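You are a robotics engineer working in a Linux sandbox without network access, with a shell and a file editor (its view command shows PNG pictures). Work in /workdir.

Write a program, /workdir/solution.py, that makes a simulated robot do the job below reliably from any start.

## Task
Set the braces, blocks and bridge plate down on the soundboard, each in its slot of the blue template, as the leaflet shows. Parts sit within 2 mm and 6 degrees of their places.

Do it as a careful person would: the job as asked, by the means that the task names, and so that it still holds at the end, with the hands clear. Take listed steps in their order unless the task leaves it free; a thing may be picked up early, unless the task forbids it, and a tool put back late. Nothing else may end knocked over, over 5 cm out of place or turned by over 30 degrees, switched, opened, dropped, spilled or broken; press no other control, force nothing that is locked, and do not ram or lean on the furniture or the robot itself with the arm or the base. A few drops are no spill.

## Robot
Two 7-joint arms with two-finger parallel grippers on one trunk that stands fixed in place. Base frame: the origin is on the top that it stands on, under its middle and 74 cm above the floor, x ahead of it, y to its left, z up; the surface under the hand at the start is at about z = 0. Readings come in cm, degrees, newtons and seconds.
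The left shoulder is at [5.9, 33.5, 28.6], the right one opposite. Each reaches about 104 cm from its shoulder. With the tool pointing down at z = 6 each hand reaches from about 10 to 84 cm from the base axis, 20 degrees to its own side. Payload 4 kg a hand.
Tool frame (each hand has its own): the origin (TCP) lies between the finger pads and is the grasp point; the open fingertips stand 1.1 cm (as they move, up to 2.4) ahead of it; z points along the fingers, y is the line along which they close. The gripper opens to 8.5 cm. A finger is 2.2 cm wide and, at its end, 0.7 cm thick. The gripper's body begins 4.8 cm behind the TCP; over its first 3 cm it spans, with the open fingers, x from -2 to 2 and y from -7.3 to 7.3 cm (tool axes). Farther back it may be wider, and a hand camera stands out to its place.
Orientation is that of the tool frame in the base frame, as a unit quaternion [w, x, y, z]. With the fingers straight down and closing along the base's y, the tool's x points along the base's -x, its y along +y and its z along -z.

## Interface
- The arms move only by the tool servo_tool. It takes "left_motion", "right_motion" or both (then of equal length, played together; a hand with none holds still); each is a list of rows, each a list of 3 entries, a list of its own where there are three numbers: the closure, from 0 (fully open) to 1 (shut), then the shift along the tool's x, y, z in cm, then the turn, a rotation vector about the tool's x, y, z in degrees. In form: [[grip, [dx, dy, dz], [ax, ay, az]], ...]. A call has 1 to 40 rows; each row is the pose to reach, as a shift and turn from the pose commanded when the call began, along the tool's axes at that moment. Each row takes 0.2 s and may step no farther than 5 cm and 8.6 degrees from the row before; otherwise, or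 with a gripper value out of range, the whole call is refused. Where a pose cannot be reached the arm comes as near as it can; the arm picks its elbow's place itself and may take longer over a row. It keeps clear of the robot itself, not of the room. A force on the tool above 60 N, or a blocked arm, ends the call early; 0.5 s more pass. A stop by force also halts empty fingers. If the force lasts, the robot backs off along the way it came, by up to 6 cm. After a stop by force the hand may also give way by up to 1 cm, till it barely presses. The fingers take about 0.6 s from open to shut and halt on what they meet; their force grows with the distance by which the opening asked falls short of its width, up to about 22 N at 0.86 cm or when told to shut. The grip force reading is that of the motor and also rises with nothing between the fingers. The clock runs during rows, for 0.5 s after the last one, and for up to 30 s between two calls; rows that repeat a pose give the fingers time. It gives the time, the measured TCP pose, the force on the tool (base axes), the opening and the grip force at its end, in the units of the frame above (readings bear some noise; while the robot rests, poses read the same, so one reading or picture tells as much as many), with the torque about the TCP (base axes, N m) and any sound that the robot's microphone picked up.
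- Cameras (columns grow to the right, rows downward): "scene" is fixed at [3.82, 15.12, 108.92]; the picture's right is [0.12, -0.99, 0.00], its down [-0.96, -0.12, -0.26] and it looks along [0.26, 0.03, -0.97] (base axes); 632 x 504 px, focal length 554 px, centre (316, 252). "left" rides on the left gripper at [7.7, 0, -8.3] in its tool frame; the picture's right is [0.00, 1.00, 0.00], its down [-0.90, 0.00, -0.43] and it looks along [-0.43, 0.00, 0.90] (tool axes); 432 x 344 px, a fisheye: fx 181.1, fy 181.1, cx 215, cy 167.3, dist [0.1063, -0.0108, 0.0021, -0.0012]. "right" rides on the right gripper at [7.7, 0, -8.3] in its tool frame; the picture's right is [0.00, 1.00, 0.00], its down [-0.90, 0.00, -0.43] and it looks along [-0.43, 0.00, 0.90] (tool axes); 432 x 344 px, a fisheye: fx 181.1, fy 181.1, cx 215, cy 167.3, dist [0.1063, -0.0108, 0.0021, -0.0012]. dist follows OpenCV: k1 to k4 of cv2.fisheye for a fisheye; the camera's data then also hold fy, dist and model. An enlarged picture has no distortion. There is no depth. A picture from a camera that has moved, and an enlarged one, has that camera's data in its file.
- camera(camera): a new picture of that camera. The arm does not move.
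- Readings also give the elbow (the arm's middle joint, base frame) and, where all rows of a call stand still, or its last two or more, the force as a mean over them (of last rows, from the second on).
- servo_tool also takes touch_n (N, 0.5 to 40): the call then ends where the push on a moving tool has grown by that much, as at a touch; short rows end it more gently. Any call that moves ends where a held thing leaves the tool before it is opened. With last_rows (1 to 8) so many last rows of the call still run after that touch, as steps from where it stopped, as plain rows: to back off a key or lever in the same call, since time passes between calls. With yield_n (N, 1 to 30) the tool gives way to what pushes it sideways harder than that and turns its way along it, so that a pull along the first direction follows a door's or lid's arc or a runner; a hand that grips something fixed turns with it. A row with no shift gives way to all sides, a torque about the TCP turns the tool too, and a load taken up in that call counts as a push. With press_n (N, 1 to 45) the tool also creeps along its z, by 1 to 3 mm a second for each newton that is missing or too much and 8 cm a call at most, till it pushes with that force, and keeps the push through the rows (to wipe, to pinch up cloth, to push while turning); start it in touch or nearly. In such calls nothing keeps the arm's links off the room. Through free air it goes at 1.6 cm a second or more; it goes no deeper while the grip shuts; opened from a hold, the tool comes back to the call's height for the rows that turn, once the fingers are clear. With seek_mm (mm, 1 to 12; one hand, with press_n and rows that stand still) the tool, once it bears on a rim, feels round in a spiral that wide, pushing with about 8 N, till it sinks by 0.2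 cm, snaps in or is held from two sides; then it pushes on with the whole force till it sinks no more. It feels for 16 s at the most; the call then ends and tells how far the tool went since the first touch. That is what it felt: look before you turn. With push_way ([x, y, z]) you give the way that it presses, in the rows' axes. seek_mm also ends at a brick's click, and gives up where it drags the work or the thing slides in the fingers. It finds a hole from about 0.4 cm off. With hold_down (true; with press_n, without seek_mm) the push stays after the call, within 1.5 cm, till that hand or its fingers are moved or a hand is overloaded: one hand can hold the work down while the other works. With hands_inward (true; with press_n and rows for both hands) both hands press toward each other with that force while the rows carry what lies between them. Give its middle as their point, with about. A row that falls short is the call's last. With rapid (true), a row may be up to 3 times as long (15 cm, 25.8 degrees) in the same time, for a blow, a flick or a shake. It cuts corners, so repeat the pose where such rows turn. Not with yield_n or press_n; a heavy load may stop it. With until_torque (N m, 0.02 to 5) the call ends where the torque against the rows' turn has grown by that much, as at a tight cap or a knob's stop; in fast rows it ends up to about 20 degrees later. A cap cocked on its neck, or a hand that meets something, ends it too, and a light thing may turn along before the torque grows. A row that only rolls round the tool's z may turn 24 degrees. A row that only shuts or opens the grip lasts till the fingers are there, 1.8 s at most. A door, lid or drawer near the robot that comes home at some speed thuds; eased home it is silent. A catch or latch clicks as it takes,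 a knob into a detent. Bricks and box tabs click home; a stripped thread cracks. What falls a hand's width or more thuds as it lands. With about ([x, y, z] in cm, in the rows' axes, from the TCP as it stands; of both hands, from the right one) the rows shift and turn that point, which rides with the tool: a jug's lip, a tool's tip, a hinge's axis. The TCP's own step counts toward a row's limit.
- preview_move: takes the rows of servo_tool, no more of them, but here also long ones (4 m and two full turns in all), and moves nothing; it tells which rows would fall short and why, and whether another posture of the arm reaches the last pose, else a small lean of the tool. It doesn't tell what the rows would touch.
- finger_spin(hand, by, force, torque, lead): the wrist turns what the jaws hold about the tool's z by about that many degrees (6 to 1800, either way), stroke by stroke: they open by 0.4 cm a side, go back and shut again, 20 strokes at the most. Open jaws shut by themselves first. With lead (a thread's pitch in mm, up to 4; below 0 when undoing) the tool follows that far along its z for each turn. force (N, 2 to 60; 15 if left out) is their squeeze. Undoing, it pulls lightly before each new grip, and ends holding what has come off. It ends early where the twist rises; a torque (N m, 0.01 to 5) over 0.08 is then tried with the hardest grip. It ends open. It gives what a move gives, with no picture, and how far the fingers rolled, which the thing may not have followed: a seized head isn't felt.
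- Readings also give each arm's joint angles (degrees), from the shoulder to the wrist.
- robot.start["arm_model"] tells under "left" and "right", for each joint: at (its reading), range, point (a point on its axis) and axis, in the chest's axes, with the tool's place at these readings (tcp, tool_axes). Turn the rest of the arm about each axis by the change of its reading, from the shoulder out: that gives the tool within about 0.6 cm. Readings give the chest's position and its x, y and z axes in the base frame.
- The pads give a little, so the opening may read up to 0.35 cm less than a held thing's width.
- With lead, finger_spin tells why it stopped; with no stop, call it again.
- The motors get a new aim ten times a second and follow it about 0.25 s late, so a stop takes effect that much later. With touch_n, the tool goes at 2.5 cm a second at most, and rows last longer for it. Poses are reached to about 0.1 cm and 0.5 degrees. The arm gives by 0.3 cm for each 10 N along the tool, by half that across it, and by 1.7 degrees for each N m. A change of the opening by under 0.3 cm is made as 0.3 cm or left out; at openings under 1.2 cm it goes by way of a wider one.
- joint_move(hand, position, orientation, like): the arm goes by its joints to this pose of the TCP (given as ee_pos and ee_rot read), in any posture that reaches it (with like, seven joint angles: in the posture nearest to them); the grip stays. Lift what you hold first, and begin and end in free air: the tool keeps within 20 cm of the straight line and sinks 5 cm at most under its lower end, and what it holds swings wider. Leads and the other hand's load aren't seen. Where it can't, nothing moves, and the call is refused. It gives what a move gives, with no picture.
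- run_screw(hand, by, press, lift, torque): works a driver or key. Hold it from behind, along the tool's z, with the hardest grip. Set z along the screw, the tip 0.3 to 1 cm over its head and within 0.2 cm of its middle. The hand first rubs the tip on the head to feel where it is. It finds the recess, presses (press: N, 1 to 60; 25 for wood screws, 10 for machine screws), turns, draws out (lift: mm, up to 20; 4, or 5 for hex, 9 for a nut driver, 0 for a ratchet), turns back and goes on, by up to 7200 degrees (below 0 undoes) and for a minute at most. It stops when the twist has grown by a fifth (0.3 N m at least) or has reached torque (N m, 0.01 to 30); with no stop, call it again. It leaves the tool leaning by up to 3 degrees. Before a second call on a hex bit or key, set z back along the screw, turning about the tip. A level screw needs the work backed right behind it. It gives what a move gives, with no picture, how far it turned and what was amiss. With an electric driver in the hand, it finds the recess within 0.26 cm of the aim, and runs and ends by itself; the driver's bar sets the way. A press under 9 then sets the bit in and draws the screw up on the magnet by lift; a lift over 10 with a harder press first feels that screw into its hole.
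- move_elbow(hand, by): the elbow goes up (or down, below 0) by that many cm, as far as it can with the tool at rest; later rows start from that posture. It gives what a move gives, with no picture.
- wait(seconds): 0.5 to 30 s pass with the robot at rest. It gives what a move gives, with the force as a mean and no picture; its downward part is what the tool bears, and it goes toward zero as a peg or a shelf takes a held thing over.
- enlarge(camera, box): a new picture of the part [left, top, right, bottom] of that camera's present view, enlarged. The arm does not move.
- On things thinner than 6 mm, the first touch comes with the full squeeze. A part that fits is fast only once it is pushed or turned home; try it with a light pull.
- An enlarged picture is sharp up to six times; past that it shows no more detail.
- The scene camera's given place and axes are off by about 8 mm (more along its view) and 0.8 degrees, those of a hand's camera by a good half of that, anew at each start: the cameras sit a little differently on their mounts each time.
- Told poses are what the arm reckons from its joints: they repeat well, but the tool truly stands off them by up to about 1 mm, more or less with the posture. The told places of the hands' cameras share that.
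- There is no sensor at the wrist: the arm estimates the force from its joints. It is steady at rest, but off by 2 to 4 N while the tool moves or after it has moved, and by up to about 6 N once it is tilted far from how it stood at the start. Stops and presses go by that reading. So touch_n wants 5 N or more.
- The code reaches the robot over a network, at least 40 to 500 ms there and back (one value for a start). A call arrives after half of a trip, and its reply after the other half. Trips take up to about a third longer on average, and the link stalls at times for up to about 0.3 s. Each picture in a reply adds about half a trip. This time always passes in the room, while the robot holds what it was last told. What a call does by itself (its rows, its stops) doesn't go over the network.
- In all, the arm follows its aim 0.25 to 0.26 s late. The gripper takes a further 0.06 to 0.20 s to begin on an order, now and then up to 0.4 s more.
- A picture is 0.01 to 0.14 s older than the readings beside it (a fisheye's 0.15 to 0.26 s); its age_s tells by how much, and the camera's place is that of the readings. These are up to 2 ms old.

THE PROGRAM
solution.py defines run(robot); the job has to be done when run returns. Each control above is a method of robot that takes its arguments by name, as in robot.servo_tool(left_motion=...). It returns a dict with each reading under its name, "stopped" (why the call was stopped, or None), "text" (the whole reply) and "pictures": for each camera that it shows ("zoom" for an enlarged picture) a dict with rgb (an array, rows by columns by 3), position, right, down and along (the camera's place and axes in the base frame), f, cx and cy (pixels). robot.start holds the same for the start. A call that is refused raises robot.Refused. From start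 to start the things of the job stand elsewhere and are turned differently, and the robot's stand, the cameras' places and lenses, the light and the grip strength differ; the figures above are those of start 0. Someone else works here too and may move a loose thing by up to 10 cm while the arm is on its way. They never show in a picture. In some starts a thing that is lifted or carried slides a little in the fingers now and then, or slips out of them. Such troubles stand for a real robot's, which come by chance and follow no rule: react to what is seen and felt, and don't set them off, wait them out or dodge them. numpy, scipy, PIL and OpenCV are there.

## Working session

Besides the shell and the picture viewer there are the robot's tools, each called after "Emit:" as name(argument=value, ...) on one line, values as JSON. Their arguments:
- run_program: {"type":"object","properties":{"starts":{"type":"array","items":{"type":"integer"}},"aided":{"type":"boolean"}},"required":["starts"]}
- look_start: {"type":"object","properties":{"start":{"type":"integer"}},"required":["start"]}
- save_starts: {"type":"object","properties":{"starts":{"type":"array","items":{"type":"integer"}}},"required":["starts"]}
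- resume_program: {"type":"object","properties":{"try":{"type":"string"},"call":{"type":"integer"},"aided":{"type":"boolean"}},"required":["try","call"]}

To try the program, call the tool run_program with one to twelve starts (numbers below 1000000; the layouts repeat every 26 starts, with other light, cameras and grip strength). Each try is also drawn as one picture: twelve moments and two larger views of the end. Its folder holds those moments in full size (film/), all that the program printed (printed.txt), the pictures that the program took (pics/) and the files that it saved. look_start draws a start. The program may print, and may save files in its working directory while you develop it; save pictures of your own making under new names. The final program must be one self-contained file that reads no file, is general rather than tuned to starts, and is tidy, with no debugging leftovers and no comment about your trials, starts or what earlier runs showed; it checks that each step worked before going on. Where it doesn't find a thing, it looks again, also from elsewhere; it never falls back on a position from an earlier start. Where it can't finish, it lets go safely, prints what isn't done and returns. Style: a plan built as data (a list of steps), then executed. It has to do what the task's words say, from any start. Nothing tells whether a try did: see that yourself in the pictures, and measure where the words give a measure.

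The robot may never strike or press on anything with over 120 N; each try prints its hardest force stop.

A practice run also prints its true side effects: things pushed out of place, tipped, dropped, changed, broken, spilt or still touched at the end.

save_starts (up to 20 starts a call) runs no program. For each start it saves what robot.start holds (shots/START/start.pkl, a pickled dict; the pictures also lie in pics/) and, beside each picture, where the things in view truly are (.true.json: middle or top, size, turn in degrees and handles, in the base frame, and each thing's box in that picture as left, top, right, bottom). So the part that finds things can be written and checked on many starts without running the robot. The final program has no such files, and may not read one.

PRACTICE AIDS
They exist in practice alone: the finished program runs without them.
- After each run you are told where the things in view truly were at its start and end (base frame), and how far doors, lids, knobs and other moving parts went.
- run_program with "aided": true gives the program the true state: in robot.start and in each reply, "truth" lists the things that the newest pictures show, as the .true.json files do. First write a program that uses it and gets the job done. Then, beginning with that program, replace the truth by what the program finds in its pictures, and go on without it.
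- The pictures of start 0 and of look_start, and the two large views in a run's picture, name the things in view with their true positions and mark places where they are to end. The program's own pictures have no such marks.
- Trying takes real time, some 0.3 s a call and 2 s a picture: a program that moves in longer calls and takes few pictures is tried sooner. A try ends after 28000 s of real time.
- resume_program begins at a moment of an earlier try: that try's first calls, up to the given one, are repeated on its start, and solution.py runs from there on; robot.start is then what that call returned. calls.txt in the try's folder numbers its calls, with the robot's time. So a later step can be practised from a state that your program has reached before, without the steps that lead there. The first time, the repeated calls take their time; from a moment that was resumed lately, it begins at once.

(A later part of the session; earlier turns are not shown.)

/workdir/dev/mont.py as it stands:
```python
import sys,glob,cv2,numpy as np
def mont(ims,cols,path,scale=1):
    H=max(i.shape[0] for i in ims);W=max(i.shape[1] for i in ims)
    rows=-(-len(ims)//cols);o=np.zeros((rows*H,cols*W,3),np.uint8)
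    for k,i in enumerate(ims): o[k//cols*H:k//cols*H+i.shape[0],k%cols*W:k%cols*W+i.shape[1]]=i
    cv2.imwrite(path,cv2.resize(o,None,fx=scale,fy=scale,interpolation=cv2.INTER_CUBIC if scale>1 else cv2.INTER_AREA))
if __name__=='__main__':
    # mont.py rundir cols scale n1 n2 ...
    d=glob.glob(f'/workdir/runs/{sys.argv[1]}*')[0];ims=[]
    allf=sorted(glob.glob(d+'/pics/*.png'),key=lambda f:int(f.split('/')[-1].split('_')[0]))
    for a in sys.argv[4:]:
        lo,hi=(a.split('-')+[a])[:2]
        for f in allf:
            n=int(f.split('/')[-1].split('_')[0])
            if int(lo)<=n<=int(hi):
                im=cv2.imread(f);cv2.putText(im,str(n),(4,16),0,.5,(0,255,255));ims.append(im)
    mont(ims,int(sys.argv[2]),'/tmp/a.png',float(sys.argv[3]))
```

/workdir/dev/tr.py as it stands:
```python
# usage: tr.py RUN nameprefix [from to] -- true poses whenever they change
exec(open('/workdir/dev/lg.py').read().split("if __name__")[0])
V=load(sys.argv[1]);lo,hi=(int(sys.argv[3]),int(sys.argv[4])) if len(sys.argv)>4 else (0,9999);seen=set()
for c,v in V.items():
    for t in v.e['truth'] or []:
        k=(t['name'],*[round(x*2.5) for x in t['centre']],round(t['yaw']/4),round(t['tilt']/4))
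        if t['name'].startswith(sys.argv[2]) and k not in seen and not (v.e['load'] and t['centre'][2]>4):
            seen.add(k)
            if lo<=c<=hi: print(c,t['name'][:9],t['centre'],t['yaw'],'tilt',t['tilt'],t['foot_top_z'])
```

```bash
cd /workdir; cat src/90_*
```

```text
# ---------------------------------------------------------------- the job

VIEW_HEIGHT = 2.0  # of a held part over the template while both are measured: clear of the seated braces
SUNK = 0.15        # over its seat, a part counts as in its slot
THIN = 0.75        # a lower part leaves the fingers so little hold that its height has to be felt
ATTEMPTS = 14      # transfers that a step may take

PECKS = [move(flat(0, 0, 0, 137.5 * turn), (0.035 * turn ** 0.5, 0, 0)) for turn in range(45)]  # an even spread

# The slim brace's way from the lap joint into its slot: x, y and z of its notch, the dip of its long end, its yaw.
INTO_SLOT = [
    (0, 0, 0.55, 0, 0), (0.12, 0, 0.55, 0.4, 0),                                      # the long end dips,
    (0.12, 0, 0.55, 1.0, 1.3), (0.12, 0, 0.55, 1.4, -1.5), (0.12, 0, 0.55, 1.8, 1.5),  # sways into the slot
    (0.12, 0, 0.55, 2.1, -0.8), (-0.2, 0, 0.55, 2.1, 0),                              # and butts on its end;
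    (-0.2, 0.12, 0.35, 1.4, 0.4), (-0.2, -0.12, 0.2, 0.8, -0.4), (-0.2, 0.12, 0.08, 0.3, 0.4),  # the rest follows
    (0, 0, 0, 0, 0)]


def about_notch(x, y, z, dip=0, yaw=0):
    return pose((x + NOTCH_X, y, z), (0, -dip, yaw)) @ pose((-NOTCH_X, 0, 0))


CIRCLING = [move(flat(0, 0, 0, 1440 * share), (0.3 * np.sin(np.pi * share), 0, 0)) for share in np.linspace(0, 1, 37)]


class Job(Worker):
    """Carries out the plan."""

    def __init__(self, robot):
        super().__init__(robot)
        self.attempts = Counter()  # by step, and by step, hand and grasp
        self.fumbles = 0           # tries in a row to take a part

    def feel(self, hand, part, reach):
        """Touches a thin part with the shut fingertips. Returns how much higher it lies than was thought."""
        def height(tool):
            """Of the shut fingertips over the part."""
            tips = local(part.foot, move(tool, rectangle(PAD_WIDTH, 1.4, tip_reach(0))))
            return tips[:, 2].min() - part.stance.size[2]

        above = hand.aim
        hand.set_opening(0)
        hand.slide(raised(above, -height(above) - 1.1), stride=0.15, touch_n=5)
        touched, higher = hand.stopped, height(hand.tool)
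        hand.slide(above)
        hand.set_opening(reach.opening)
        if not touched:
            raise self.lost(part, f"the {part.shape.name} is not to be felt")
        return higher

    def take(self, hand, part, grasp):
        """Measures the part twice more on the way down, grips it and lifts it."""
        higher = 0
        for height in (2.5, 0):
            self.confirm(self.look(hand, around(part.corners, 4)), part)
            reach = plan_reach(self.room, hand, part, grasp.tool, grasp.width)
            if reach is None:
                raise Trouble(f"there is no room for the fingers at the {part.shape.name}")
            if abs(reach.opening - hand.asked) > 0.1:
                hand.set_opening(reach.opening)
            hand.over(reach.tool)
            if not hand.slide(raised(reach.tool, height + higher), touch_n=7):
                raise self.lost(part, f"the fingers met something at the {part.shape.name}")
            if height and part.stance.size[2] < THIN:
                higher = self.feel(hand, part, reach)
        hand.settle(raised(reach.tool, higher))
        fits = hand.grip(part, grasp.width)
        if not fits and (is_ready(part) or part.shape is PLATE or hand.opening < 0.4):
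            hand.release(reach.opening)
            raise self.lost(part, f"the fingers missed the {part.shape.name}")
        self.room.loose.remove(part)
        miss = (inv(raised(part.frame, higher) @ grasp.tool) @ hand.tool)[:3, 3]
        hand.load, hand.held = part, inv(grasp.holding @ pose(miss * (1, 0, 1)))
        self.fumbles, self.unsure = 0, True
        hand.rise()
        if not fits:
            raise Trouble(f"the {part.shape.name} is held askew")

    def set_down(self, hand, reach):
        """Leaves the held part on the table."""
        if not self.travel(hand, reach.angles, reach.hover):
            raise Trouble(f"there is no free way for the {hand.load.shape.name}")
        hand.slide(raised(reach.tool, 1.8), touch_n=7)
        hand.slide(raised(reach.tool, -0.6), stride=0.25, touch_n=5)
        hand.release(reach.opening)
        self.room.loose.append(reach.part)
        hand.rise()

    def hand_over(self, giver, give, relay):
        """Passes the held part to the other hand, which sets it down."""
        taker, take = relay.hand, relay.pick
        taker.set_opening(take.opening)
        if not (self.travel(giver, give.angles, give.hover) and giver.slide(give.tool)
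                and self.travel(taker, take.angles, take.hover)):
            raise Trouble("the hands cannot get together")
        try:
            tool = giver.tool @ giver.held @ relay.grasp.holding
            if taker.slide(tool, touch_n=7) and taker.grip(take.part, relay.grasp.width):
                taker.load, taker.held = take.part, inv(relay.grasp.holding)
                giver.release(give.opening)
        finally:
            for hand, reach in ((taker, take), (giver, give)):
                if hand.load is None:
                    hand.set_opening(reach.opening)
                    hand.slide(reach.hover)
        if taker.load is None:
            raise Trouble(f"the other hand missed the {take.part.shape.name}")
        self.set_down(taker, relay.put)

    def showing_places(self, hand, seat):
        """Poses of the tool beside the seat at which the slot's end and the held part's would show, the best first."""
        room, shape, lens = self.room, hand.load.shape, local(hand.held, LENS)
        side = np.sign(lens[0])
        end = shape.corners[side * shape.corners[:, 0] > 0]
        end = np.vstack([end + (side * out, 0, 0) for out in (0, 0.3, 0.6)])

        def flaws(frame):
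            behind = ground_behind(move(frame, lens), move(frame, end))
            blue = BLUE.under(behind) & (gaps_to_spheres(as_spheres(move(room.template, behind)), room.fixed) > 0.3)
            crowding = max(0, 2 - room.gap_to_furniture(as_spheres(move(room.template @ frame, shape.corners))))
            return 10 * (1 - blue.mean()) + 2 * crowding + np.linalg.norm(local(seat, frame[:3, 3])[:2] + (side * 1.5, 0))

        frames = [raised(seat, VIEW_HEIGHT - seat[2, 3]) @ pose((x, way * (y + shape.size[1]), 0))
                  for x in (0, 1.5, -1.5, 3, -3) for y in (0.6, 1.2, 2) for way in (1, -1)]
        return [room.template @ frame @ inv(hand.held) for frame in sorted(frames, key=flaws)]

    def show(self, hand, tool, angles):
        """Brings the held part to a showing place, in a posture like `angles`. Returns whether it could."""
        hover = raised(tool, HOVER_FLOOR - lowest(placed(tool, hand.riding)))
        postures = [hand.chain.follow(goal, angles) for goal in (tool, hover)]
        if any(posture is None or hand.chain.slack(posture) < 1 for posture in postures):
            return False
        spheres = hand.chain.body(postures, hand.riding).reshape(-1, 4)
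        if self.room.gap_to_furniture(spheres) < -0.3 or self.room.gap_to_things(spheres) < 0:
            return False
        hand.rise()
        return self.travel(hand, postures[1], hover) and hand.slide(tool)

    def line_up(self, hand, reach):
        """Measures the held part and the template in one view. Returns the tool's pose that seats the part."""
        room, shape = self.room, hand.load.shape
        seat = inv(room.template) @ reach.part.frame
        reached = (tool for tool in self.showing_places(hand, seat) if self.show(hand, tool, reach.angles))
        for tool in itertools.islice(reached, 3):
            view = self.look(hand, around(move(tool @ hand.held, shape.corners[:4]), 4 if shape.pale else 5.5))
            held = Part(standing(shape), hand.tool @ hand.held)
            template = fit_template(view, room.template, [part.corners for part in room.parts + [held]])
            if template is not None:
                higher = template[2, 3] - TEMPLATE_TOP
                frame = fit_held(view, raised(held.frame, higher), shape)
                if frame is not None:
                    hand.held = inv(hand.tool) @ raised(frame, -higher)
                    return template @ seat @ inv(frame) @ hand.tool
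        raise Trouble(f"the {shape.name} cannot be lined up with its slot")

    def join(self, hand, goal):
        """Works the slim brace into the lap joint and its slot. Returns whether it may be let go."""
        def tool(*station):
            return goal @ hand.held @ about_notch(*station) @ inv(hand.held)

        def passes(spot, edge):
            low = tool(*spot, edge - 0.3)
            hand.slide(low, stride=0.3)
            return hand.tool[2, 3] - low[2, 3] < 0.14

        def peck(spots, edges):
            """Taps at one spot after the other till the brace gets past the edges at those heights."""
            for spot in spots:
                high = tool(*spot, 1.9)
                hand.play([raised(hand.aim, high[2, 3] - hand.aim[2, 3])] * 2 + [high])
                if all(passes(spot, edge) for edge in edges):
                    return spot
            raise Trouble("the cross braces do not go together")

        aside = 0.3 * np.sign(inv(hand.held)[0, 3] - NOTCH_X)  # so that only the other's notch lets it pass
        hand.settle(tool(aside, 0, 1.9))
        _, across = peck([(aside, x) for x, _, _ in PECKS], edges=[1.55])
        x, y = peck([(x, across + 0.6 * y) for x, y, _ in PECKS], edges=[1.55, 0.8])
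        stations = np.add(INTO_SLOT, (x, y / 2, 0, 0, 0))
        hand.play([tool(*row) for a, b in zip(stations, stations[1:]) for row in np.linspace(a, b, 5)[1:]])
        return self.press(hand, goal) < SLOT_DEPTH

    def press(self, hand, goal):
        """Lowers the held part till it bears. Returns how far it then is over its seat."""
        hand.slide(raised(goal, -0.3), stride=0.25, touch_n=5)
        if hand.tool[2, 3] - goal[2, 3] > SUNK:
            hand.slide(goal, stride=0.1, touch_n=7)
        return hand.tool[2, 3] - goal[2, 3]

    def insert(self, hand, goal):
        """Lowers the held part and feels for the slot. Returns whether it sank in."""
        hand.over(goal)
        if hand.load.shape is SLIM_BRACE:
            return self.join(hand, goal)
        hand.settle(raised(goal, 0.8))
        height = self.press(hand, goal)
        for _ in range(2):
            if height > SUNK:
                hand.play([hand.aim], press_n=6, seek_mm=2, push_way=(-hand.tool[2, :3]).tolist())
                height = hand.tool[2, 3] - goal[2, 3]
        return height <= SUNK

    def seat(self, hand, step, reach):
        """Sets the held part into its slot and lets go. One that slips out right over the slot may well fall in."""
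        goal = self.line_up(hand, reach)
        with contextlib.suppress(Slip):
            if not self.insert(hand, goal):
                raise Trouble(f"the {step.shape.name} does not go into its slot")
        hand.release(reach.opening)
        self.room.seated[step] = Part(standing(step.shape), self.room.template @ step.seat)
        hand.rise()

    def judge(self, view, steps):
        """Whether the view shows the parts of these steps in their seats; None for one that it cannot tell of."""
        room = self.room
        template = fit_template(view, room.template, [part.corners for part in room.parts])
        return [None if template is None else shows_seated(
            view, template, step, [part.corners for part in room.parts if part is not room.seated[step]])
            for step in steps]

    def verdicts(self, step, side):
        """Whether each end of a part shows in its seat, as seen from one side."""
        part, length = self.room.seated[step], step.shape.size[0]
        hand = self.face(part.middle, side_offsets(part, [side]))
        spots = [move(part.frame, (x, 0, 0)) for x in ([0] if length < 11 else [-length / 4, length / 4])]
        return [self.judge(self.look(hand, around(spot, 7)), [step])[0] for spot in spots if hand]

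    def sits(self, step):
        """Looks at a part from one side, and from the other if it is flat or in doubt."""
        verdicts = self.verdicts(step, 1)
        if step.shape is PLATE or not verdicts or not all(verdicts):
            verdicts += self.verdicts(step, -1)
        return verdicts.count(False) <= (step.shape is not PLATE and verdicts.count(True) > 1)

    def unseat(self, step):
        """Counts a step's part as loose again, and looks where it is."""
        part = self.room.seated.pop(step)
        self.examine(part.middle, [])
        if step.shape.size[0] in self.missing():
            self.room.loose.append(replace(part, tumbled=True))

    def check(self, hand, step, reach):
        """Makes sure that a part sits in its slot."""
        if not (self.sits(step) or step.shape is PLATE and self.rub(hand, reach, CIRCLING) and self.sits(step)):
            self.unseat(step)
            raise Trouble(f"the {step.shape.name} does not sit in its slot")

    def inspect(self):
        """Looks over all the seated parts once more, and closely at the doubtful ones. Returns whether all sit."""
        room, steps, verdicts = self.room, list(self.room.seated), []
        for turn in (0, 90) if steps else ():
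            offsets = [move(flat(0, 0, 0, turn + way), (17, 0, 27)) for way in (200, 20, 170, -10)]
            if hand := self.face(room.template[:3, 3], offsets):
                verdicts.append(self.judge(self.look(hand, around(room.template[:3, 3], 17)), steps))
        shown = [step for step, *seen in zip(steps, *verdicts) if any(seen) and False not in seen]
        out = [step for step in steps if step not in shown and not self.sits(step)]
        for step in out:
            print(f"Trouble: the {step.shape.name} has come out of its slot.")
            self.unseat(step)
        self.unsure = False
        return not out

    def candidates(self, step):
        """The loose parts that a step could use, the nearest to its slot first."""
        def fitting():
            return [part for part in parts if part.shape is step.shape and not part.unclear]

        parts = sorted((part for part in self.room.loose if part.shape.size[0] == step.shape.size[0]),
                       key=lambda part: np.linalg.norm(part.middle - (self.room.template @ step.seat)[:3, 3]))
        for part in parts:
            if part.unclear and is_ready(part) and part in self.room.loose and not fitting():
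                self.find_facing(part)
        if usable := [part for part in fitting() or parts if part in self.room.loose
                      and (part.unclear or part.shape is step.shape)]:
            return usable
        for part in parts:
            part.facing_known, part.tumbled = False, True
        raise Trouble(f"none of the parts looks like the {step.shape.name}")

    def transfers(self, step):
        """Yields ways to get on with a step: its part goes to the seat or to a better place, or another one yields."""
        def staging(part):
            return itertools.islice(plan_staging(room, self.hands_for(part.middle), part, seat), 6)

        def clearing(others):
            for other in others:
                yield from itertools.islice(plan_clearing(room, self.hands_for(other.middle), other, parts[0]), 3)

        room, seat, parts = self.room, self.room.template @ step.seat, self.candidates(step)
        others = sorted(room.without(parts[0]).loose, key=lambda other: gap_of(parts[0], other))
        yield from clearing(other for other in others if lies_on(other, parts[0]))
        for stray in [part for part in room.loose if room.on_board(part.middle)]:
            yield from staging(stray) if stray in parts else clearing([stray])
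        for part in parts:
            yield from itertools.islice(plan_setting(room, self.hands_for(part.middle), part, seat), 4)
        for part in parts[:2]:
            yield from staging(part)
        yield from clearing(other for other in others[:3] if gap_of(parts[0], other) < 7)

    def dislodge(self, part):
        """Drags a part that cannot be taken, or else one that hems it in, and has that looked for anew."""
        self.fumbles = 0
        for other in sorted(self.room.loose, key=lambda other: gap_of(part, other)):
            if gap_of(part, other) < 3 and self.drag(other):
                raise self.lost(other, f"the {other.shape.name} had to be dragged clear")
        raise Trouble(f"there is no way to take the {part.shape.name}")

    def carry_out(self, step, transfer):
        """Takes the part that the hand hovers over, and gets it to where the transfer ends."""
        hand = transfer.hand
        self.attempts[step, hand, transfer.grasp] += 1
        self.fumbles, self.begun = self.fumbles + 1, True
        self.take(hand, transfer.pick.part, transfer.grasp)
        if transfer.to_slot:
            self.seat(hand, step, transfer.put)
            self.check(hand, step, transfer.put)
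        elif transfer.relay:
            self.hand_over(hand, transfer.put, transfer.relay)
        else:
            self.set_down(hand, transfer.put)
        self.unsure = False

    def advance(self, step):
        """Makes one transfer toward a step."""
        for transfer in self.transfers(step):
            hand, pick = transfer.hand, transfer.pick
            if self.fumbles > 3:
                return self.dislodge(pick.part)
            if self.attempts[step, hand, transfer.grasp] < 2 and transfer.is_free(self.room):
                hand.set_opening(pick.opening)
                if self.travel(hand, pick.angles, pick.hover):
                    return self.carry_out(step, transfer)
        return self.dislodge(self.candidates(step)[0])

    def put_away(self, hand):
        """Sets the held part down at a free place, else where it came from, else right below."""
        room, part = self.room, hand.load
        places = list(itertools.islice(free_places(room, part.shape.size, hand.tool[:3, 3]), 400)) + [part.foot]
        puts = plan_puts(room, hand, part, stances_of(part.shape), inv(hand.held), hand.span, places)
        for reach in itertools.islice(puts, 12):
            if room.route(hand, hand.angles, reach.angles, hand.riding):
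                self.set_down(hand, reach)
                return
        hand.slide(raised(hand.aim, -hand.aim[2, 3]), touch_n=5)
        hand.release(hand.span + 1)
        self.hints.append(hand.tool[None, :3, 3])
        hand.rise()

    def recover(self):
        """Gets both hands up, and empty."""
        for hand in self.hands:
            hand.rise()
            if hand.load is not None:
                self.put_away(hand)

    def persist(self, action, attempts):
        """Repeats an action till it reports that it is done, recovering from troubles. Returns whether it did."""
        for _ in range(attempts):
            try:
                self.recover()
                if action():
                    return True
            except Trouble as trouble:
                print(f"Trouble: {trouble}.")
                self.suspect = trouble.near
            except Exception as error:  # a refused call or a fit that breaks down must not leave a part in the hand
                print(f"Trouble: {error!r}.")
        return False

    def get_bearings(self):
        """Calibrates the cameras and looks for all the parts. Returns whether a hand can be used."""
        for turned, hand in itertools.product((0, 45), self.hands[::-1]):
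            if hand not in self.able:
                self.calibrate(hand, turned)
        if self.able:
            self.search(lambda: not self.missing())
        return bool(self.able)

    def undone(self):
        return [step for step in PLAN if step not in self.room.seated]

    def do(self, step):
        """Carries out a step of the plan. Returns whether its part sits in the slot."""
        while step not in self.room.seated and self.attempts[step] < ATTEMPTS:
            self.attempts[step] += 1
            if self.search(lambda: step.shape.size[0] not in self.missing()):
                self.advance(step)
            else:
                self.attempts[step] += ATTEMPTS // 2
        return step in self.room.seated

    def work(self):
        """Goes through the open steps in order. Returns whether it is at an end: all done, or a step given up."""
        if self.unsure:
            self.inspect()
        return not all(self.do(step) for step in self.undone()) or self.inspect()

    def withdraw(self):
        for hand in self.hands:
            self.park(hand)
        return True


def run(robot):
    try:
        job = Job(robot)
    except Trouble as trouble:
        print(f"Nothing is done: {trouble}.")
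        return
    if job.persist(job.get_bearings, 3):
        job.persist(job.work, 3 * ATTEMPTS)
    job.persist(job.withdraw, 4)
    undone = [step.shape.name for step in job.undone()]
    print("Not done: " + ", ".join(undone) if undone else "All parts sit in their slots.")
```

```bash
cd /workdir; cat dev/wrap.py dev/bench.py dev/s.sh dev/l.sh dev/t_stray.py dev/offline.py dev/lg.py; ls runs | tail -30
```

```text
# ======== development wrapper
import pickle, time, traceback, os, sys
np.set_printoptions(precision=2, suppress=True, linewidth=220)
LOG = []; ANG = []; T0 = time.time(); NCALL = [0]
def _wrap(cls, name, after=None, before=None):
    old = getattr(cls, name) if not isinstance(cls, dict) else cls[name]
    def new(*a, **k):
        if before: before(*a, **k)
        r = old(*a, **k)
        if after: after(r, *a, **k)
        return r
    if isinstance(cls, dict): cls[name] = new
    else: setattr(cls, name, new)
_print = print
def _p(*a):
    _print('[%d %.0fs]' % (NCALL[0], time.time() - T0), *a, flush=True)
    if sys.exc_info()[0] and a and str(a[0]).startswith('Trouble') and not issubclass(sys.exc_info()[0], Trouble): _print('CRASH', traceback.format_exc()[-1200:])
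print = _p
def _d(f): return '%s %.1f' % (f[:3, 3], heading(f[:2, 0]))
def _pd(p): return '%s%s %s' % (p.shape.name, '' if p.stance.standing else ' FALLEN%d' % stances_of(p.shape).index(p.stance), _d(p.foot))
def _e(a, b):
    e = inv(a) @ b
    return '%s mm %s deg' % (np.round(e[:3, 3] * 10, 1), np.round(turn_of(e), 2))
def _pack(p): return (p.shape.name, p.frame, stances_of(p.shape).index(p.stance), p.foot, p.facing_known)
class _Robot:
    def __init__(self, r): self.r, self.start, self.Refused, self.last = r, r.start, r.Refused, r.start
    def __getattr__(self, n):
        def f(**k):
            NCALL[0] += 1
            try:
                self.last = out = getattr(self.r, n)(**k)
            except self.Refused as e:
                NCALL[0] -= 1
                _p('REFUSED', n, e, k.get('hand'), np.array(k.get('like', 0)), 'from', np.array(self.last.get(k.get('hand', 'left') + '_joint angles', 0)))
                raise
            ANG.append((NCALL[0], n, {a: out.get(a) for a in ('left_joint angles', 'right_joint angles', 'left_elbow', 'right_elbow', 'stopped')}, k.get('like'), k.get('hand')))
            if out.get('stopped') or 'seek_mm' in k: _p('   ', n, {a: b for a, b in k.items() if 'motion' not in a and a not in ('like', 'orientation', 'push_way', 'position')}, 'STOP', str(out.get('stopped'))[:90])
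            return out
        return f
def _look(v, self, hand, points):
    v.call = NCALL[0]
    LOG.append(dict(call=NCALL[0], hand=hand.name, picture=v.picture, tool=hand.tool, opening=hand.opening, hidden=np.packbits(v.hidden), offset=hand.camera.offset, gains=hand.camera.gains,
                    template=self.room.template, load=hand.load and hand.load.shape.name, held=hand.held, truth=hand.robot.last.get('truth'), rests=self.room.rests, angles=hand.angles,
                    loose=[_pack(p) for p in self.room.loose], seated=[PLAN.index(s) for s in self.room.seated]))
_wrap(Worker, 'look', _look)
_wrap(Worker, 'calibrate', lambda r, s, h, t: _p('calibrated', h.name, h in s.able, h.camera.offset[:3, 3], turn_of(h.camera.offset), _d(s.room.template), len(s.room.loose)))
_wrap(Worker, 'find_facing', lambda r, s, p: _p('facing', _pd(p), 'UNCLEAR' if p.unclear else ''))
_wrap(Worker, 'examine', lambda r, s, spot, e: _p('   examined', spot[:2], len(s.room.loose), [float(k) for k in s.missing()]))
_wrap(Worker, 'discover', lambda r, s, p, d: r and SNAPS and _p('   discovered', _pd(r), '%.2f' % p.match(r)))
_B = [None]
_wrap(Worker, 'confirm', lambda r, s, v, p: _p('   again', _e(_B[0], p.foot)), lambda s, v, p: _B.__setitem__(0, p.foot))
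_wrap(Job, 'take', lambda r, s, h, p, g: _p('   took w=%.2f' % h.opening), lambda s, h, p, g: _p('take', _pd(p), h.name, 'cost %.1f' % g.cost, 'lean', np.round(np.degrees(np.arcsin((p.stance.frame @ g.tool)[:2, 2]))), 'x %.1f' % g.tool[0, 3], 'open %.1f' % h.asked))
_wrap(Job, 'set_down', None, lambda s, h, r: _p('set down', _pd(r.part)))
_wrap(Job, 'judge', lambda r, s, v, st: len(st) > 1 and _p('   overview', ''.join('?' if x is None else '+' if x else '-' for x in r)))
_wrap(Job, 'verdicts', lambda r, *a: _p('   seated?', r))
def _snap(job, step):
    room = job.room
    SNAPS[NCALL[0]] = dict(step=PLAN.index(step), template=room.template, rests=room.rests, bare=room.bare.copy(), able=[h.name for h in job.able],
        loose=[_pack(p) for p in room.loose], seated=[PLAN.index(s) for s in room.seated],
        hands={h.name: (h.camera.offset, h.asked, h.aim) for h in job.hands})
    _p('STEP', PLAN.index(step), step.shape.name, len(room.loose))
SNAPS = {}
_wrap(Job, 'do', None, _snap)
_wrap(globals(), 'fit_held', lambda r, v, f, *a: _p('   held', None if r is None else _e(f, r)))

_wrap(Job, 'insert', lambda r, s, h, g: _p('   insert', r, _e(g, h.tool), 'dz %.1f' % (10 * (h.tool[2, 3] - g[2, 3])), h.force))
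_wrap(Trouble, '__init__', lambda r, s, why, near=None: near is not None and _p('   near', near))
_run = run
RESUME = None
def _restore(job, sn):
    room = job.room; SH = {s.shape.name: s.shape for s in PLAN}
    for h in job.hands:
        h.camera.offset, h.asked, h.aim = sn['hands'][h.name]
    room.template, room.rests, room.bare = sn['template'], sn['rests'], sn['bare']
    room.walls = Walls([h.overview for h in job.hands], room.template)
    job.able = [h for h in job.hands if h.name in sn['able']]
    room.loose = [Part(stances_of(SH[n])[k], foot, known) for n, f, k, foot, known in sn['loose']]
    room.seated = {PLAN[k]: Part(standing(PLAN[k].shape), room.template @ PLAN[k].seat) for k in sn['seated']}
def _resumed(robot):
    d, call = RESUME
    first, snaps = pickle.load(open(d + '/snaps.pkl', 'rb')); sn = snaps[call]; now = robot.start
    robot.start = first; job = Job(robot); NCALL[0] = call
    for h in job.hands: h.read(now)
    _restore(job, sn)
    return job, sn['step']
def _rest(job, k):
    job.persist(job.work, 40)
    job.persist(job.withdraw, 4)
def run(robot):
    robot = _Robot(robot)
    import signal
    def _alarm(*a): raise KeyboardInterrupt('WATCHDOG')
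    signal.signal(signal.SIGALRM, _alarm); signal.alarm(1900)
    try:
        _rest(*_resumed(robot)) if RESUME else _run(robot)
    except BaseException:
        _p('CRASH', traceback.format_exc()[-1500:])
    finally:
        pickle.dump(LOG, open('log.pkl', 'wb')); pickle.dump(ANG, open('ang.pkl', 'wb')); pickle.dump((robot.start, SNAPS), open('snaps.pkl', 'wb')); _p('end')
        _print('\n'.join([' '] * 1500))
_wrap(Job, 'hand_over', None, lambda s, g, give, r: _p('hand over at', give.tool[:3, 3], 'taker cost %.1f w %.1f' % (r.grasp.cost, r.grasp.width)))
_wrap(Hand, 'grip', lambda r, h, p, w: r or _p('   grip missed: %.2f for %.2f' % (h.opening, w)))
_wrap(Worker, 'stir', lambda r, s, spot: _p('stir', spot, r))
_wrap(Job, 'feel', lambda r, s, h, p, q: _p('   felt %.2f' % r))
_wrap(Worker, 'rub', None, lambda s, h, r, sh: _p('rub', h.name, r.tool[:3, 3], sh[-1]))
# drop bench
_rng = [None]; _due = [None]; _dropped = Counter()
def _drop(hand, way):
    asked = hand.asked; rows = []
    for k in range(1, 5):
        goal = shifted(hand.aim, way * k) @ pose(turn=(_rng[0].uniform(-3, 3), 0, 0))
        st = inv(hand.aim) @ goal
        rows.append([1 if k < 2 else 1 - (hand.span + 0.5) / 8.5, st[:3, 3].tolist(), turn_of(st).tolist()])
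    _p('BENCH DROP', hand.load.shape.name, hand.tool[:3, 3])
    hand.robot.servo_tool(**{hand.name + '_motion': rows})
    r = hand.robot.servo_tool(**{hand.name + '_motion': [[1, [0, 0, 0], [0, 0, 0]]]})
    try: hand.read(r)
    finally: hand.aim = hand.tool
_take0 = Job.take
def _take(self, hand, part, grasp):
    if _rng[0] is None: _rng[0] = np.random.default_rng(int(abs(hand.robot.start['pictures']['left']['rgb'].sum())))
    _take0(self, hand, part, grasp); _due[0] = None
    n = len(self.room.seated)
    if _rng[0].random() < 0.5 and not _dropped[n]:
        _dropped[n] += 1
        if _rng[0].random() < 0.3: _drop(hand, np.array((0, 0, 1.5)))
        else: _due[0] = _rng[0].uniform(0.15, 1)
Job.take = _take
_swing0 = Hand.swing
def _swing(self, angles, goal, leg=50):
    if self.load is not None and _due[0]:
        f, _due[0] = _due[0], None
        mid = self.angles + f * (angles - self.angles); a = self.chain.forward(mid)[0]; b = self.chain.forward(self.angles + (f - 0.1) * (angles - self.angles))[0]
        _swing0(self, mid, a)
        _drop(self, unit((a - b)[:3, 3] * (1, 1, 0)) * _rng[0].uniform(0.3, 1.2))
    return _swing0(self, angles, goal, leg)
Hand.swing = _swing
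# short log: dev/s.sh RUN [from] [to] [width]
awk -v a=${2:-0} -v b=${3:-99999} '{c=substr($1,2)+0} c>=a&&c<=b' /workdir/runs/$1/printed.txt | grep -v "again \[\|took\|the force on the tool changed\|template \[\|^ *$\|held \[\|insert True\|examined\|calibrated.*True\|\] take\|STEP\|seated? \[np.True_\]\|seated? \[np.True_, np.True_\]\|   near\|   gauge\|template None\|overview +*$\|notch \[" | sed 's/servo_tool//; s/STOP stopped in row//; s/; the commanded pose.*//; s/np\.//g; s/{.press_n.*hand)/SEEK/' | cut -c1-${4:-125}
# long log: dev/l.sh RUN from to [width]
awk -v a=$2 -v b=$3 '{c=substr($1,2)+0} c>=a&&c<=b' /workdir/runs/$1/printed.txt | grep -v "^ *$\|template \[\|template None" | sed 's/servo_tool//; s/STOP stopped in row//; s/; the commanded pose.*//; s/np\.//g; s/: the force on the tool changed.*//' | cut -c1-${4:-130}
# usage: t_stray.py RUN [from to] -- discovery of parts on the board from scratch in logged views
exec(open('/workdir/dev/lg.py').read().split("if __name__")[0])
import os,time
run=sys.argv[1];lo,hi=(int(sys.argv[2]),int(sys.argv[3])) if len(sys.argv)>3 else (32,9999)
d=rundir(run);V=load(run);first,snaps=pickle.load(open(d+'/snaps.pkl','rb'))
class R:pass
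r=R();r.start=first;job=Job(r);room=job.room;room.template=list(snaps.values())[0]['template'];room.walls=Walls([h.overview for h in job.hands],room.template)
res={};ims=[]
for c,v in V.items():
    if not lo<=c<=hi or v.e['load'] or not v.e['truth']: continue
    room.seated={PLAN[k]:Part(standing(PLAN[k].shape),room.template@PLAN[k].seat) for k in v.e['seated']}
    T=[t for t in v.e['truth'] if t['name'] in SH and room.on_board(np.array(t['centre'])) and not any(np.linalg.norm(p.middle[:2]-t['centre'][:2])<0.4 and t['tilt']<10 for p in room.seated.values())]
    T=[t for t in T if v.sees_well(np.array(t['centre'])) and v.spared(grown(v.hidden,5),around(t['centre'],1.5)).all()]
    if not T: continue
    room.loose=[Part(stances_of(SH[n])[k],foot,kn) for n,f,k,foot,kn in v.e['loose'] if not room.on_board(foot[:3,3])];room.rests=v.e['rests'];job.hints=[]
    t0=time.time();job.note(v);dt=time.time()-t0
    S=[p for p in room.loose if room.on_board(p.middle)]
    for t in T:
        ce=np.array(t['centre']);p=min(S,key=lambda p:np.linalg.norm(p.middle[:2]-ce[:2]),default=None)
        if p and np.linalg.norm(p.middle[:2]-ce[:2])<2:
            S.remove(p);ang=abs(wrap(heading(p.foot[:2,0])-t['yaw']-90*(not p.shape.pale),180))
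            k='N' if p.shape.name.replace('slim','wide')!=t['name'].replace('slim','wide') else 'S' if p.stance.standing!=(t['tilt']<45) else 'a' if ang>12 and p.shape.pale or np.linalg.norm(p.middle[:2]-ce[:2])>0.5 else '+'
        else: k='h' if any(np.linalg.norm(h.mean(0)[:2]-ce[:2])<2.5 for h in job.hints) else '-'
        res.setdefault((t['name'],round(ce[0]),round(ce[1]),t['tilt']),[]).append((c,k))
    for p in S: res.setdefault('phantom',[]).append((c,p.shape.name[0]))
for k,l in res.items(): print(k,''.join(x for c,x in l[:70]),[f'{c}{x}' for c,x in l if x!='+'][:12] if os.environ.get('V') else '')
import pickle,sys,time,glob
sys.path.insert(0,'/workdir');sys.path.insert(0,'/workdir/dev')
exec(''.join(open(f).read() for f in sorted(glob.glob('/workdir/src/[0-9]*.py'))))
np.set_printoptions(precision=1,suppress=True,linewidth=220)
TR=pickle.load(open('/workdir/dev/truth.pkl','rb'))
SH={s.shape.name:s.shape for s in PLAN}
class R: pass
def part_of(t):
    sh=SH[t['name']];return Part(standing(sh),flat(*t['centre'][:2],.8*(sh is PLATE),t['yaw']+(90 if sh in(TAIL_BLOCK,NECK_BLOCK,PLATE) and t['size'][0]<t['size'][1] else 0)),True)
def make(s):
    r=R();r.start=pickle.load(open(f'/workdir/shots/{s}/start.pkl','rb'))
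    j=Job(r)
    for h in j.hands: h.angles=PARKING.copy();j.able.append(h)
    T=j.room.template
    c={2:(20.7,23.85),4:(35.7,28.85)}.get(s,(35.74,-1.23) if T[1,3]>-6 else (35.74,-11.23))
    j.room.template=flat(*c,1.85,-90);j.room.walls=Walls([h.overview for h in j.hands],j.room.template)
    j.room.loose=[part_of(t) for t in TR[s] if t['name'] in SH]
    j.room.rests=[shifted(p.frame,(0,0,-.8)) for p in j.room.loose if p.shape is PLATE]
    u=local(j.room.template,TABLE_GRID)
    j.room.bare=(u[...,0]<5)&(u[...,1]>-45)&(TABLE_GRID[...,0]>-5)&(j.room.walls.gaps(np.c_[TABLE_GRID.reshape(-1,3),np.zeros(TABLE_GRID.size//3)]).reshape(u.shape[:2])>0.6)
    return j
def describe(g):
    z=g.tool[:3,2];return f'cost{g.cost:.1f} lean({np.degrees(np.arcsin(z[0])):.0f},{np.degrees(np.arcsin(z[1])):.0f}) x{g.tool[0,3]+2.4*z[0]:.1f} w{g.width:.1f}'
def snap(run,call):
    d=sorted(glob.glob(f'/workdir/runs/{run}*'))[0]
    first,snaps=pickle.load(open(d+'/snaps.pkl','rb'));sn=snaps[max(c for c in snaps if c<=call)]
    r=R();r.start=first;job=Job(r);room=job.room
    for h in job.hands:
        h.camera.offset,h.asked,h.aim=sn['hands'][h.name][:3];h.angles=PARKING.copy()
    room.template,room.rests,room.bare=sn['template'],sn['rests'],sn['bare']
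    room.walls=Walls([h.overview for h in job.hands],room.template)
    job.able=[h for h in job.hands if h.name in sn['able']]
    room.loose=[Part(stances_of(SH[n])[k],foot,known) for n,f,k,foot,known in sn['loose']]
    room.seated={PLAN[k]:Part(standing(PLAN[k].shape),room.template@PLAN[k].seat) for k in sn['seated']}
    return job,PLAN[sn['step']]
import pickle,sys,glob
sys.path.insert(0,'/workdir');sys.path.insert(0,'/workdir/dev')
exec(''.join(open(f).read() for f in sorted(glob.glob('/workdir/src/[0-9]*.py'))))
from mont import mont
np.set_printoptions(precision=2,suppress=True,linewidth=220)
SH={s.shape.name:s.shape for s in PLAN}
def rundir(run):
    return sorted(glob.glob(f'/workdir/runs/{run}*'))[0]
def load(run):
    out={}
    for e in pickle.load(open(rundir(run)+'/log.pkl','rb')):
        c=Camera.__new__(Camera);c.offset,c.gains=e['offset'],e['gains']
        v=View(e['picture'],c,e['tool']);v.hidden=np.unpackbits(e['hidden'])[:v.rgb[...,0].size].reshape(v.rgb.shape[:2]);v.e=e;out[e['call']]=v
    return out
def img(v,mask=True):
    im=v.rgb.clip(0,255).astype(np.uint8)[...,::-1].copy()
    if mask: im[(grown(v.hidden,1)-v.hidden)>0]=(255,0,255)
    cv2.putText(im,str(v.e['call']),(4,16),0,.5,(0,255,255));return im
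def draw(im,v,corners,col=(0,255,0)):
    cv2.polylines(im,[(v.outline(corners).clip(-9999,9999)*8).astype(np.int32)],True,col,1,cv2.LINE_AA,3)
def dots(im,px,col=(0,0,255)):
    for p in px: cv2.circle(im,tuple((p*8).astype(int).tolist()),8,col,-1,cv2.LINE_AA,3)
if __name__=='__main__' and sys.argv[0].endswith('lg.py'):
    V=load(sys.argv[1]);ims=[]
    for a in sys.argv[4:]:
        lo,hi=(a.split('-')+[a])[:2]
        for k,v in V.items():
            if int(lo)<=k<=int(hi):
                im=img(v);ims.append(im)
                if v.e['load']: draw(im,v,move(v.tool@v.e['held'],SH[v.e['load']].corners))
                for n,f,*_ in v.e["loose"]:
                    if local(v.eye,f[:3,3])[2]>5: draw(im,v,move(f,SH[n].corners),(255,255,0))
    mont(ims,int(sys.argv[2]),'/tmp/a.png',float(sys.argv[3]))
025_start15
025_start2
025_start3
025_start7
026_start10
026_start11
026_start12
026_start13
026_start14
026_start16
027_start13
028_start10
029_start16
030_start16
031_start17
031_start18
031_start19
031_start20
032_start17
032_start18
032_start19
032_start21
033_start17
033_start18
033_start19
033_start21
034_start17
034_start19
034_start21
034_start22
```

```bash
cd /workdir; sh dev/s.sh 034_start17 | grep -v "overview\|seated\|felt\|REFUSED\|stir.*False" | head -60; echo; sh dev/s.sh 034_start22 | grep -v "overview\|seated\|felt\|REFUSED\|stir.*False" | head -60
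```

```text
[75 79s] BENCH DROP bridge plate [41.61 21.51  9.52]
[77 80s] Trouble: the bridge plate slipped out of the fingers.
[80 83s]    discovered bridge plate [42.07 23.23  0.  ] -165.8 0.79
[97 100s] set down tail block [56. 36.  0.] 0.0
[126 123s]    grip missed: 0.00 for 2.40
[127 123s] Trouble: the fingers missed the bridge plate.
[131 126s]    discovered bridge plate [42.44 22.1   0.  ] -172.5 0.84
[171 158s] rub left [35.55  4.16  4.36] [ 0. -0.  0.]
[232 209s] BENCH DROP short brace [25.37 27.01 10.27]
[234 210s] Trouble: the short brace slipped out of the fingers.
[253 227s]    discovered short brace [25.13 27.12  0.  ] 139.2 0.77
[389 338s] facing short brace [25.17 27.27  0.  ] 138.4 
[421 369s] facing slim cross brace [37.06 32.71  0.  ] -4.9 
[424 371s] facing wide cross brace [38.17 37.12  0.  ] 0.9 
[439 381s] BENCH DROP wide cross brace [38.17 37.01 10.1 ]
[441 382s] Trouble: the wide cross brace slipped out of the fingers.
[460 396s]    discovered wide cross brace [38.28 37.2   0.  ] 180.0 0.80
[463 399s] facing wide cross brace [38.3  37.32  0.  ] 0.2 
[512 440s] BENCH DROP slim cross brace [39.96 25.08 10.18]
[514 441s] Trouble: the slim cross brace slipped out of the fingers.
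[602 519s] rub left [49.   16.13  4.53] [-0.  -1.8  0. ]
[608 526s] stir [40.74 22.11  1.  ] True
[611 528s]    discovered wide cross brace FALLEN1 [38.18 20.67  0.71] -22.3 0.82
[621 536s] Trouble: the wide cross brace does not look as it did.
[640 551s]    discovered wide cross brace FALLEN1 [38.23 20.7   0.71] -22.3 0.76
[652 564s] Trouble: the wide cross brace does not look as it did.
[656 566s]    discovered slim cross brace FALLEN1 [38.11 20.73  0.71] -22.3 0.79
[692 599s] set down slim cross brace [32. 21.  0.] 0.0
[707 621s] facing slim cross brace [32.24 20.78  0.  ] 0.3 
[1873 1900s] CRASH solution.py", line 1792, in search
    self.examine(spot, eyes if count else [])
    ~~~~~~~~~~~~^^^^^^^^^^^^^^^^^^^^^^^^^^^^^
  File "solution.py", line 2259, in new
    r = old(*a, **k)
  File "solution.py", line 1740, in examine
    self.note(self.look(hand, around(hint, 3)))
    ~~~~~~~~~^^^^^^^^^^^^^^^^^^^^^^^^^^^^^^^^^^
  File "solution.py", line 1713, in note
    and not (view.sees_well(spot) and self.discover(patch, doubted)) and bridging == 1):
                                      ~~~~~~~~~~~~~^^^^^^^^^^^^^^^^
  File "solution.py", line 2259, in new
    r = old(*a, **k)
  File "solution.py", line 1685, in discover
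    part = patch.recognised(room.without(*doubted).rested, sought)
  File "solution.py", line 865, in recognised
    for guess in self.guesses(stance, rested)]
                 ~~~~~~~~~~~~^^^^^^^^^^^^^^^^
  File "solution.py", line 839, in guesses
    length, spots = stance.size.max(), self.view.on_plane(self.pixels[::3], stance.size[2] / 2)
                                       ~~~~~~~~~~~~~~~~~~^^^^^^^^^^^^^^^^^^^^^^^^^^^^^^^^^^^^^^
  File "solution.py", line 533, in on_plane
    rays = self.rays(pixels)
  File "solution.py", line 530, in rays
    return unit(offsets @ self.eye[:3, :2].T + self.eye[:3, 2])
  File "solution.py", line 85, in unit
    def unit(vectors):
  File "solution.py", line 2342, in _alarm
    def _alarm(*a): raise KeyboardInterrupt('WATCHDOG')
                    ^^^^^^^^^^^^^^^^^^^^^^^^^^^^^^^^^^^
KeyboardInterrupt: WATCHDOG

[116 107s] BENCH DROP short brace [41.55 12.65 10.08]
[118 108s] Trouble: the short brace slipped out of the fingers.
[127 117s]    discovered short brace FALLEN1 [41.62 12.14  0.  ] -1.9 0.93
[328 269s] set down short brace [35. 15.  0.] 0.0
[340 283s] facing short brace [34.99 15.13  0.  ] -0.2 
[355 292s] BENCH DROP short brace [35.01 15.2  10.04]
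[357 293s] Trouble: the short brace slipped out of the fingers.
[369 303s]    discovered slim cross brace [33.82  9.23  0.  ] -179.3 0.86
[369 303s]    discovered short brace FALLEN1 [35.11 14.71  0.  ] 7.4 0.97
[403 332s] set down short brace [32. 15.  0.] 0.0
[415 345s] facing short brace [31.92 15.14  0.  ] 1.0 
[445 369s] facing slim cross brace [33.81  9.42  0.  ] -179.5 
[448 371s] facing wide cross brace [31.6  26.07  0.  ] 0.0 
[472 398s]      {'press_n': 6, 'seek_mm': 2} STOP None
[497 419s] set down slim cross brace [35. 12.  0.] 0.0
[498 422s] BENCH DROP slim cross brace [34.3   6.76 10.01]
[500 423s] Trouble: the slim cross brace slipped out of the fingers.
[562 481s] rub left [33.67  4.81  5.18] [-1.56  0.9   0.  ]
[569 489s] stir [33.32  5.7   2.35] True
[588 510s] rub left [37.9   5.96  5.18] [1.8 0.  0. ]
[595 519s] stir [33.32  5.7   2.35] True
[624 548s] rub left [28.36  4.65  5.18] [-2.6 -1.5  0. ]
[631 558s] stir [33.32  5.7   2.35] True
[652 578s] rub left [37.83  6.01  5.18] [1.8 0.  0. ]
[659 587s] stir [33.14  5.33  2.35] True
[1444 1433s] rub left [33.41  4.24  5.18] [ 1.5 -2.6  0. ]
[1450 1439s] stir [33.14  5.33  2.35] True
[1469 1475s] rub left [34.55  2.43  5.18] [ 1.5 -2.6  0. ]
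[1475 1480s] stir [33.14  5.33  2.35] True
[1496 1515s] rub left [29.15  4.76  5.18] [-1.56 -0.9   0.  ]
[1502 1522s] stir [33.14  5.33  2.35] True
[1519 1553s] rub left [38.85  5.79  5.18] [1.8 0.  0. ]
[1526 1561s] stir [33.14  5.33  2.35] True
[1790 1900s] CRASH elf.travel(hand, angles):
       ~~~~~~~~~~~^^^^^^^^^^^^^^
  File "solution.py", line 1605, in travel
    if all(hand.swing(stop, goal if stop is angles else hand.chain.forward(stop)[0]) for stop in stops):
       ~~~^^^^^^^^^^^^^^^^^^^^^^^^^^^^^^^^^^^^^^^^^^^^^^^^^^^^^^^^^^^^^^^^^^^^^^^^^^^^^^^^^^^^^^^^^^^^^
  File "solution.py", line 1605, in <genexpr>
    if all(hand.swing(stop, goal if stop is angles else hand.chain.forward(stop)[0]) for stop in stops):
           ~~~~~~~~~~^^^^^^^^^^^^^^^^^^^^^^^^^^^^^^^^^^^^^^^^^^^^^^^^^^^^^^^^^^^^^^^
  File "solution.py", line 2386, in _swing
    return _swing0(self, angles, goal, leg)
  File "solution.py", line 1240, in swing
    reply = self.robot.joint_move(
        hand=self.name, position=aim[:3, 3].tolist(), like=like.tolist(),
        orientation=roll(Rotation.from_matrix(aim[:3, :3]).as_quat(), 1).tolist())
  File "solution.py", line 2281, in f
    self.last = out = getattr(self.r, n)(**k)
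                      ~~~~~~~~~~~~~~~~~~^^^^^
    return self._answer()
           ~~~~~~~~~~~~^^
    nap()
    ~~~^^
       ~~~~~~~~~~~~~^^^^^^^^^^^^^^^^^^^^
  File "solution.py", line 2342, in _alarm
```

```bash
cd /workdir; sh dev/l.sh 034_start17 700 860 | grep -v "again\|took\|held \[" | head -50; python3 dev/tr.py 034_start17 "long tone"; python3 dev/tr.py 034_start17 "bridge plate"; python3 dev/tr.py 034_start22 "slim"
```

```text
[707 621s] facing slim cross brace [32.24 20.78  0.  ] 0.3 
[709 622s] take slim cross brace [32.24 20.78  0.  ] 0.3 left cost 0.0 lean [-0.  0.] x 0.0 open 2.1
[737 649s]    insert True [-0.1 -0.6  0.6] mm [ 0.19 -0.17 -0.14] deg dz -0.6 [2.3 2.3 3.2]
[744 653s]    seated? [True_, True_]
[744 653s] STEP 9 long tone bar 4
[749 657s]    examined [41.02 26.15] 4 [13.26]
[752 659s]    examined [35.68 16.14] 4 [13.26]
[756 662s]    examined [26.63 43.77] 4 [13.26]
[759 664s]    examined [44.63 43.73] 4 [13.26]
[762 666s]    examined [26.59 25.77] 4 [13.26]
[767 670s]    examined [41.02 26.15] 4 [13.26]
[770 672s]    examined [38.99  9.1 ] 4 [13.26]
[775 675s]    examined [31.21  7.76] 4 [13.26]
[778 677s]    examined [35.68 16.14] 4 [13.26]
[782 681s]    examined [26.63 43.77] 4 [13.26]
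[785 683s]    examined [ 8.63 43.81] 4 [13.26]
[789 685s]    examined [44.63 43.73] 4 [13.26]
[792 687s]    examined [ 8.59 25.81] 4 [13.26]
[796 690s]    examined [62.63 43.69] 4 [13.26]
[800 692s]    examined [26.59 25.77] 4 [13.26]
[800 692s]    examined [36.46 24.34] 4 [13.26]
[800 692s] stir [36.46 24.34  0.8 ] False
[805 696s]    examined [38.99  9.1 ] 4 [13.26]
[808 702s]    examined [62.59 25.69] 4 [13.26]
[811 704s]    examined [26.55  7.77] 4 [13.26]
[815 708s]    examined [31.21  7.76] 4 [13.26]
[821 713s]    examined [44.44 28.3 ] 4 [13.26]
[821 713s] stir [44.44 28.3   0.8 ] False
[824 715s]    examined [44.55  7.73] 4 [13.26]
[824 716s]    examined [62.84 24.64] 4 [13.26]
[829 719s]    examined [-9.7  14.03] 4 [13.26]
[829 719s]    examined [35.68 16.14] 4 [13.26]
[829 719s] stir [35.68 16.14  2.35] False
[829 720s]    examined [26.63 43.77] 4 [13.26]
[832 722s]    examined [8.55 7.81] 4 [13.26]
[835 724s]    examined [-9.14  5.6 ] 4 [13.26]
[845 733s]    examined [ 8.63 43.81] 4 [13.26]
[848 734s]    examined [-11.06  43.29] 4 [13.26]
[853 740s]    examined [-10.79  28.01] 4 [13.26]
[855 743s] REFUSED joint_move it found no way there; nothing moved left [ -51.32  -17.03  -11.13  129.58   33.16  106.12 -122.41] 
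[857 745s] REFUSED joint_move it found no way there; nothing moved left [ -44.08  -14.68  -17.65  128.53   29.13  107.14 -123.03] 
8 long tone [42.1, 24.1, 0.7] 2.0 tilt 0 [0.0, 1.4]
80 long tone [42.1, 25.3, 0.3] 8.0 tilt 90 [0.0, 0.6]
131 long tone [42.1, 25.5, 0.3] 8.0 tilt 90 [0.0, 0.6]
8 bridge pl [39.7, 42.3, 1.1] -90.0 tilt 0 [0.8, 1.3]
80 bridge pl [42.4, 23.5, 0.6] 102.0 tilt 164 [0.0, 1.1]
117 bridge pl [42.3, 23.5, 0.6] 101.0 tilt 164 [0.0, 1.1]
131 bridge pl [42.7, 22.2, 0.3] 97.0 tilt 180 [0.0, 0.5]
168 bridge pl [35.7, 4.2, 2.1] -90.0 tilt 172 [1.5, 2.7]
180 bridge pl [35.8, 4.7, 2.0] -89.0 tilt 168 [1.4, 2.5]
7 slim cros [33.8, 9.4, 0.8] -179.0 tilt 0 [0.0, 1.5]
340 slim cros [33.8, 9.3, 0.8] -179.0 tilt 0 [0.0, 1.5]
503 slim cros [31.7, 13.7, 2.5] 103.0 tilt 1 [1.7, 3.4]
572 slim cros [31.8, 14.4, 2.1] 98.0 tilt 90 [1.7, 2.6]
1453 slim cros [32.8, 12.7, 2.1] 98.0 tilt 90 [1.7, 2.6]
1478 slim cros [32.6, 13.0, 2.1] 100.0 tilt 90 [1.7, 2.6]
```

```bash
cd /workdir; sh dev/l.sh 034_start17 126 200 | head -50; python3 dev/lg.py 034_start17 3 0.8 131-195 749
```

```text
[126 123s]    grip missed: 0.00 for 2.40
[127 123s]    near [41.99 23.24  0.25]
[127 123s] Trouble: the fingers missed the bridge plate.
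[128 124s] STEP 0 bridge plate 12
[131 126s]    discovered bridge plate [42.44 22.1   0.  ] -172.5 0.84
[133 128s]    examined [41.99 23.24] 13 [13.26]
[135 129s] take bridge plate [42.48 22.08  0.  ] -172.5 left cost 0.0 lean [0. 0.] x -0.0 open 3.8
[137 130s]    again [0.6 0.2 0. ] mm [ 0.    0.   -0.38] deg
[141 133s]      {'touch_n': 5}  17 (left hand)
[143 135s]    felt -0.08
[145 137s]    again [ 0.1 -0.   0. ] mm [0.   0.   0.08] deg
[155 143s]    took w=2.40
[160 151s]    held [-0.9  0.3  0. ] mm [ 0.   -0.   -0.26] deg
[163 153s]      {'touch_n': 5}  5 (left hand)
[163 153s]    insert True [ 0.2 -0.6  0.6] mm [0.23 0.   0.04] deg dz -0.6 [ 1.8  1.2 -0.3]
[168 156s]    seated? [False_]
[171 158s]    seated? [None]
[171 158s] rub left [35.55  4.16  4.36] [ 0. -0.  0.]
[175 161s]      {'touch_n': 5}  10 (left hand)
[180 167s]    seated? [True_]
[183 170s]    seated? [None]
[183 170s] STEP 1 short brace 12
[186 172s] take short brace [29.2  22.39  0.  ] 77.0 left cost 0.0 lean [0. 0.] x -0.0 open 2.0
[188 173s]    again [ 1.6 -1.1  0. ] mm [0.   0.   0.24] deg
[192 177s]    again [ 0.3 -0.4  0. ] mm [ 0.    0.   -0.92] deg
[199 184s]    took w=0.60
```

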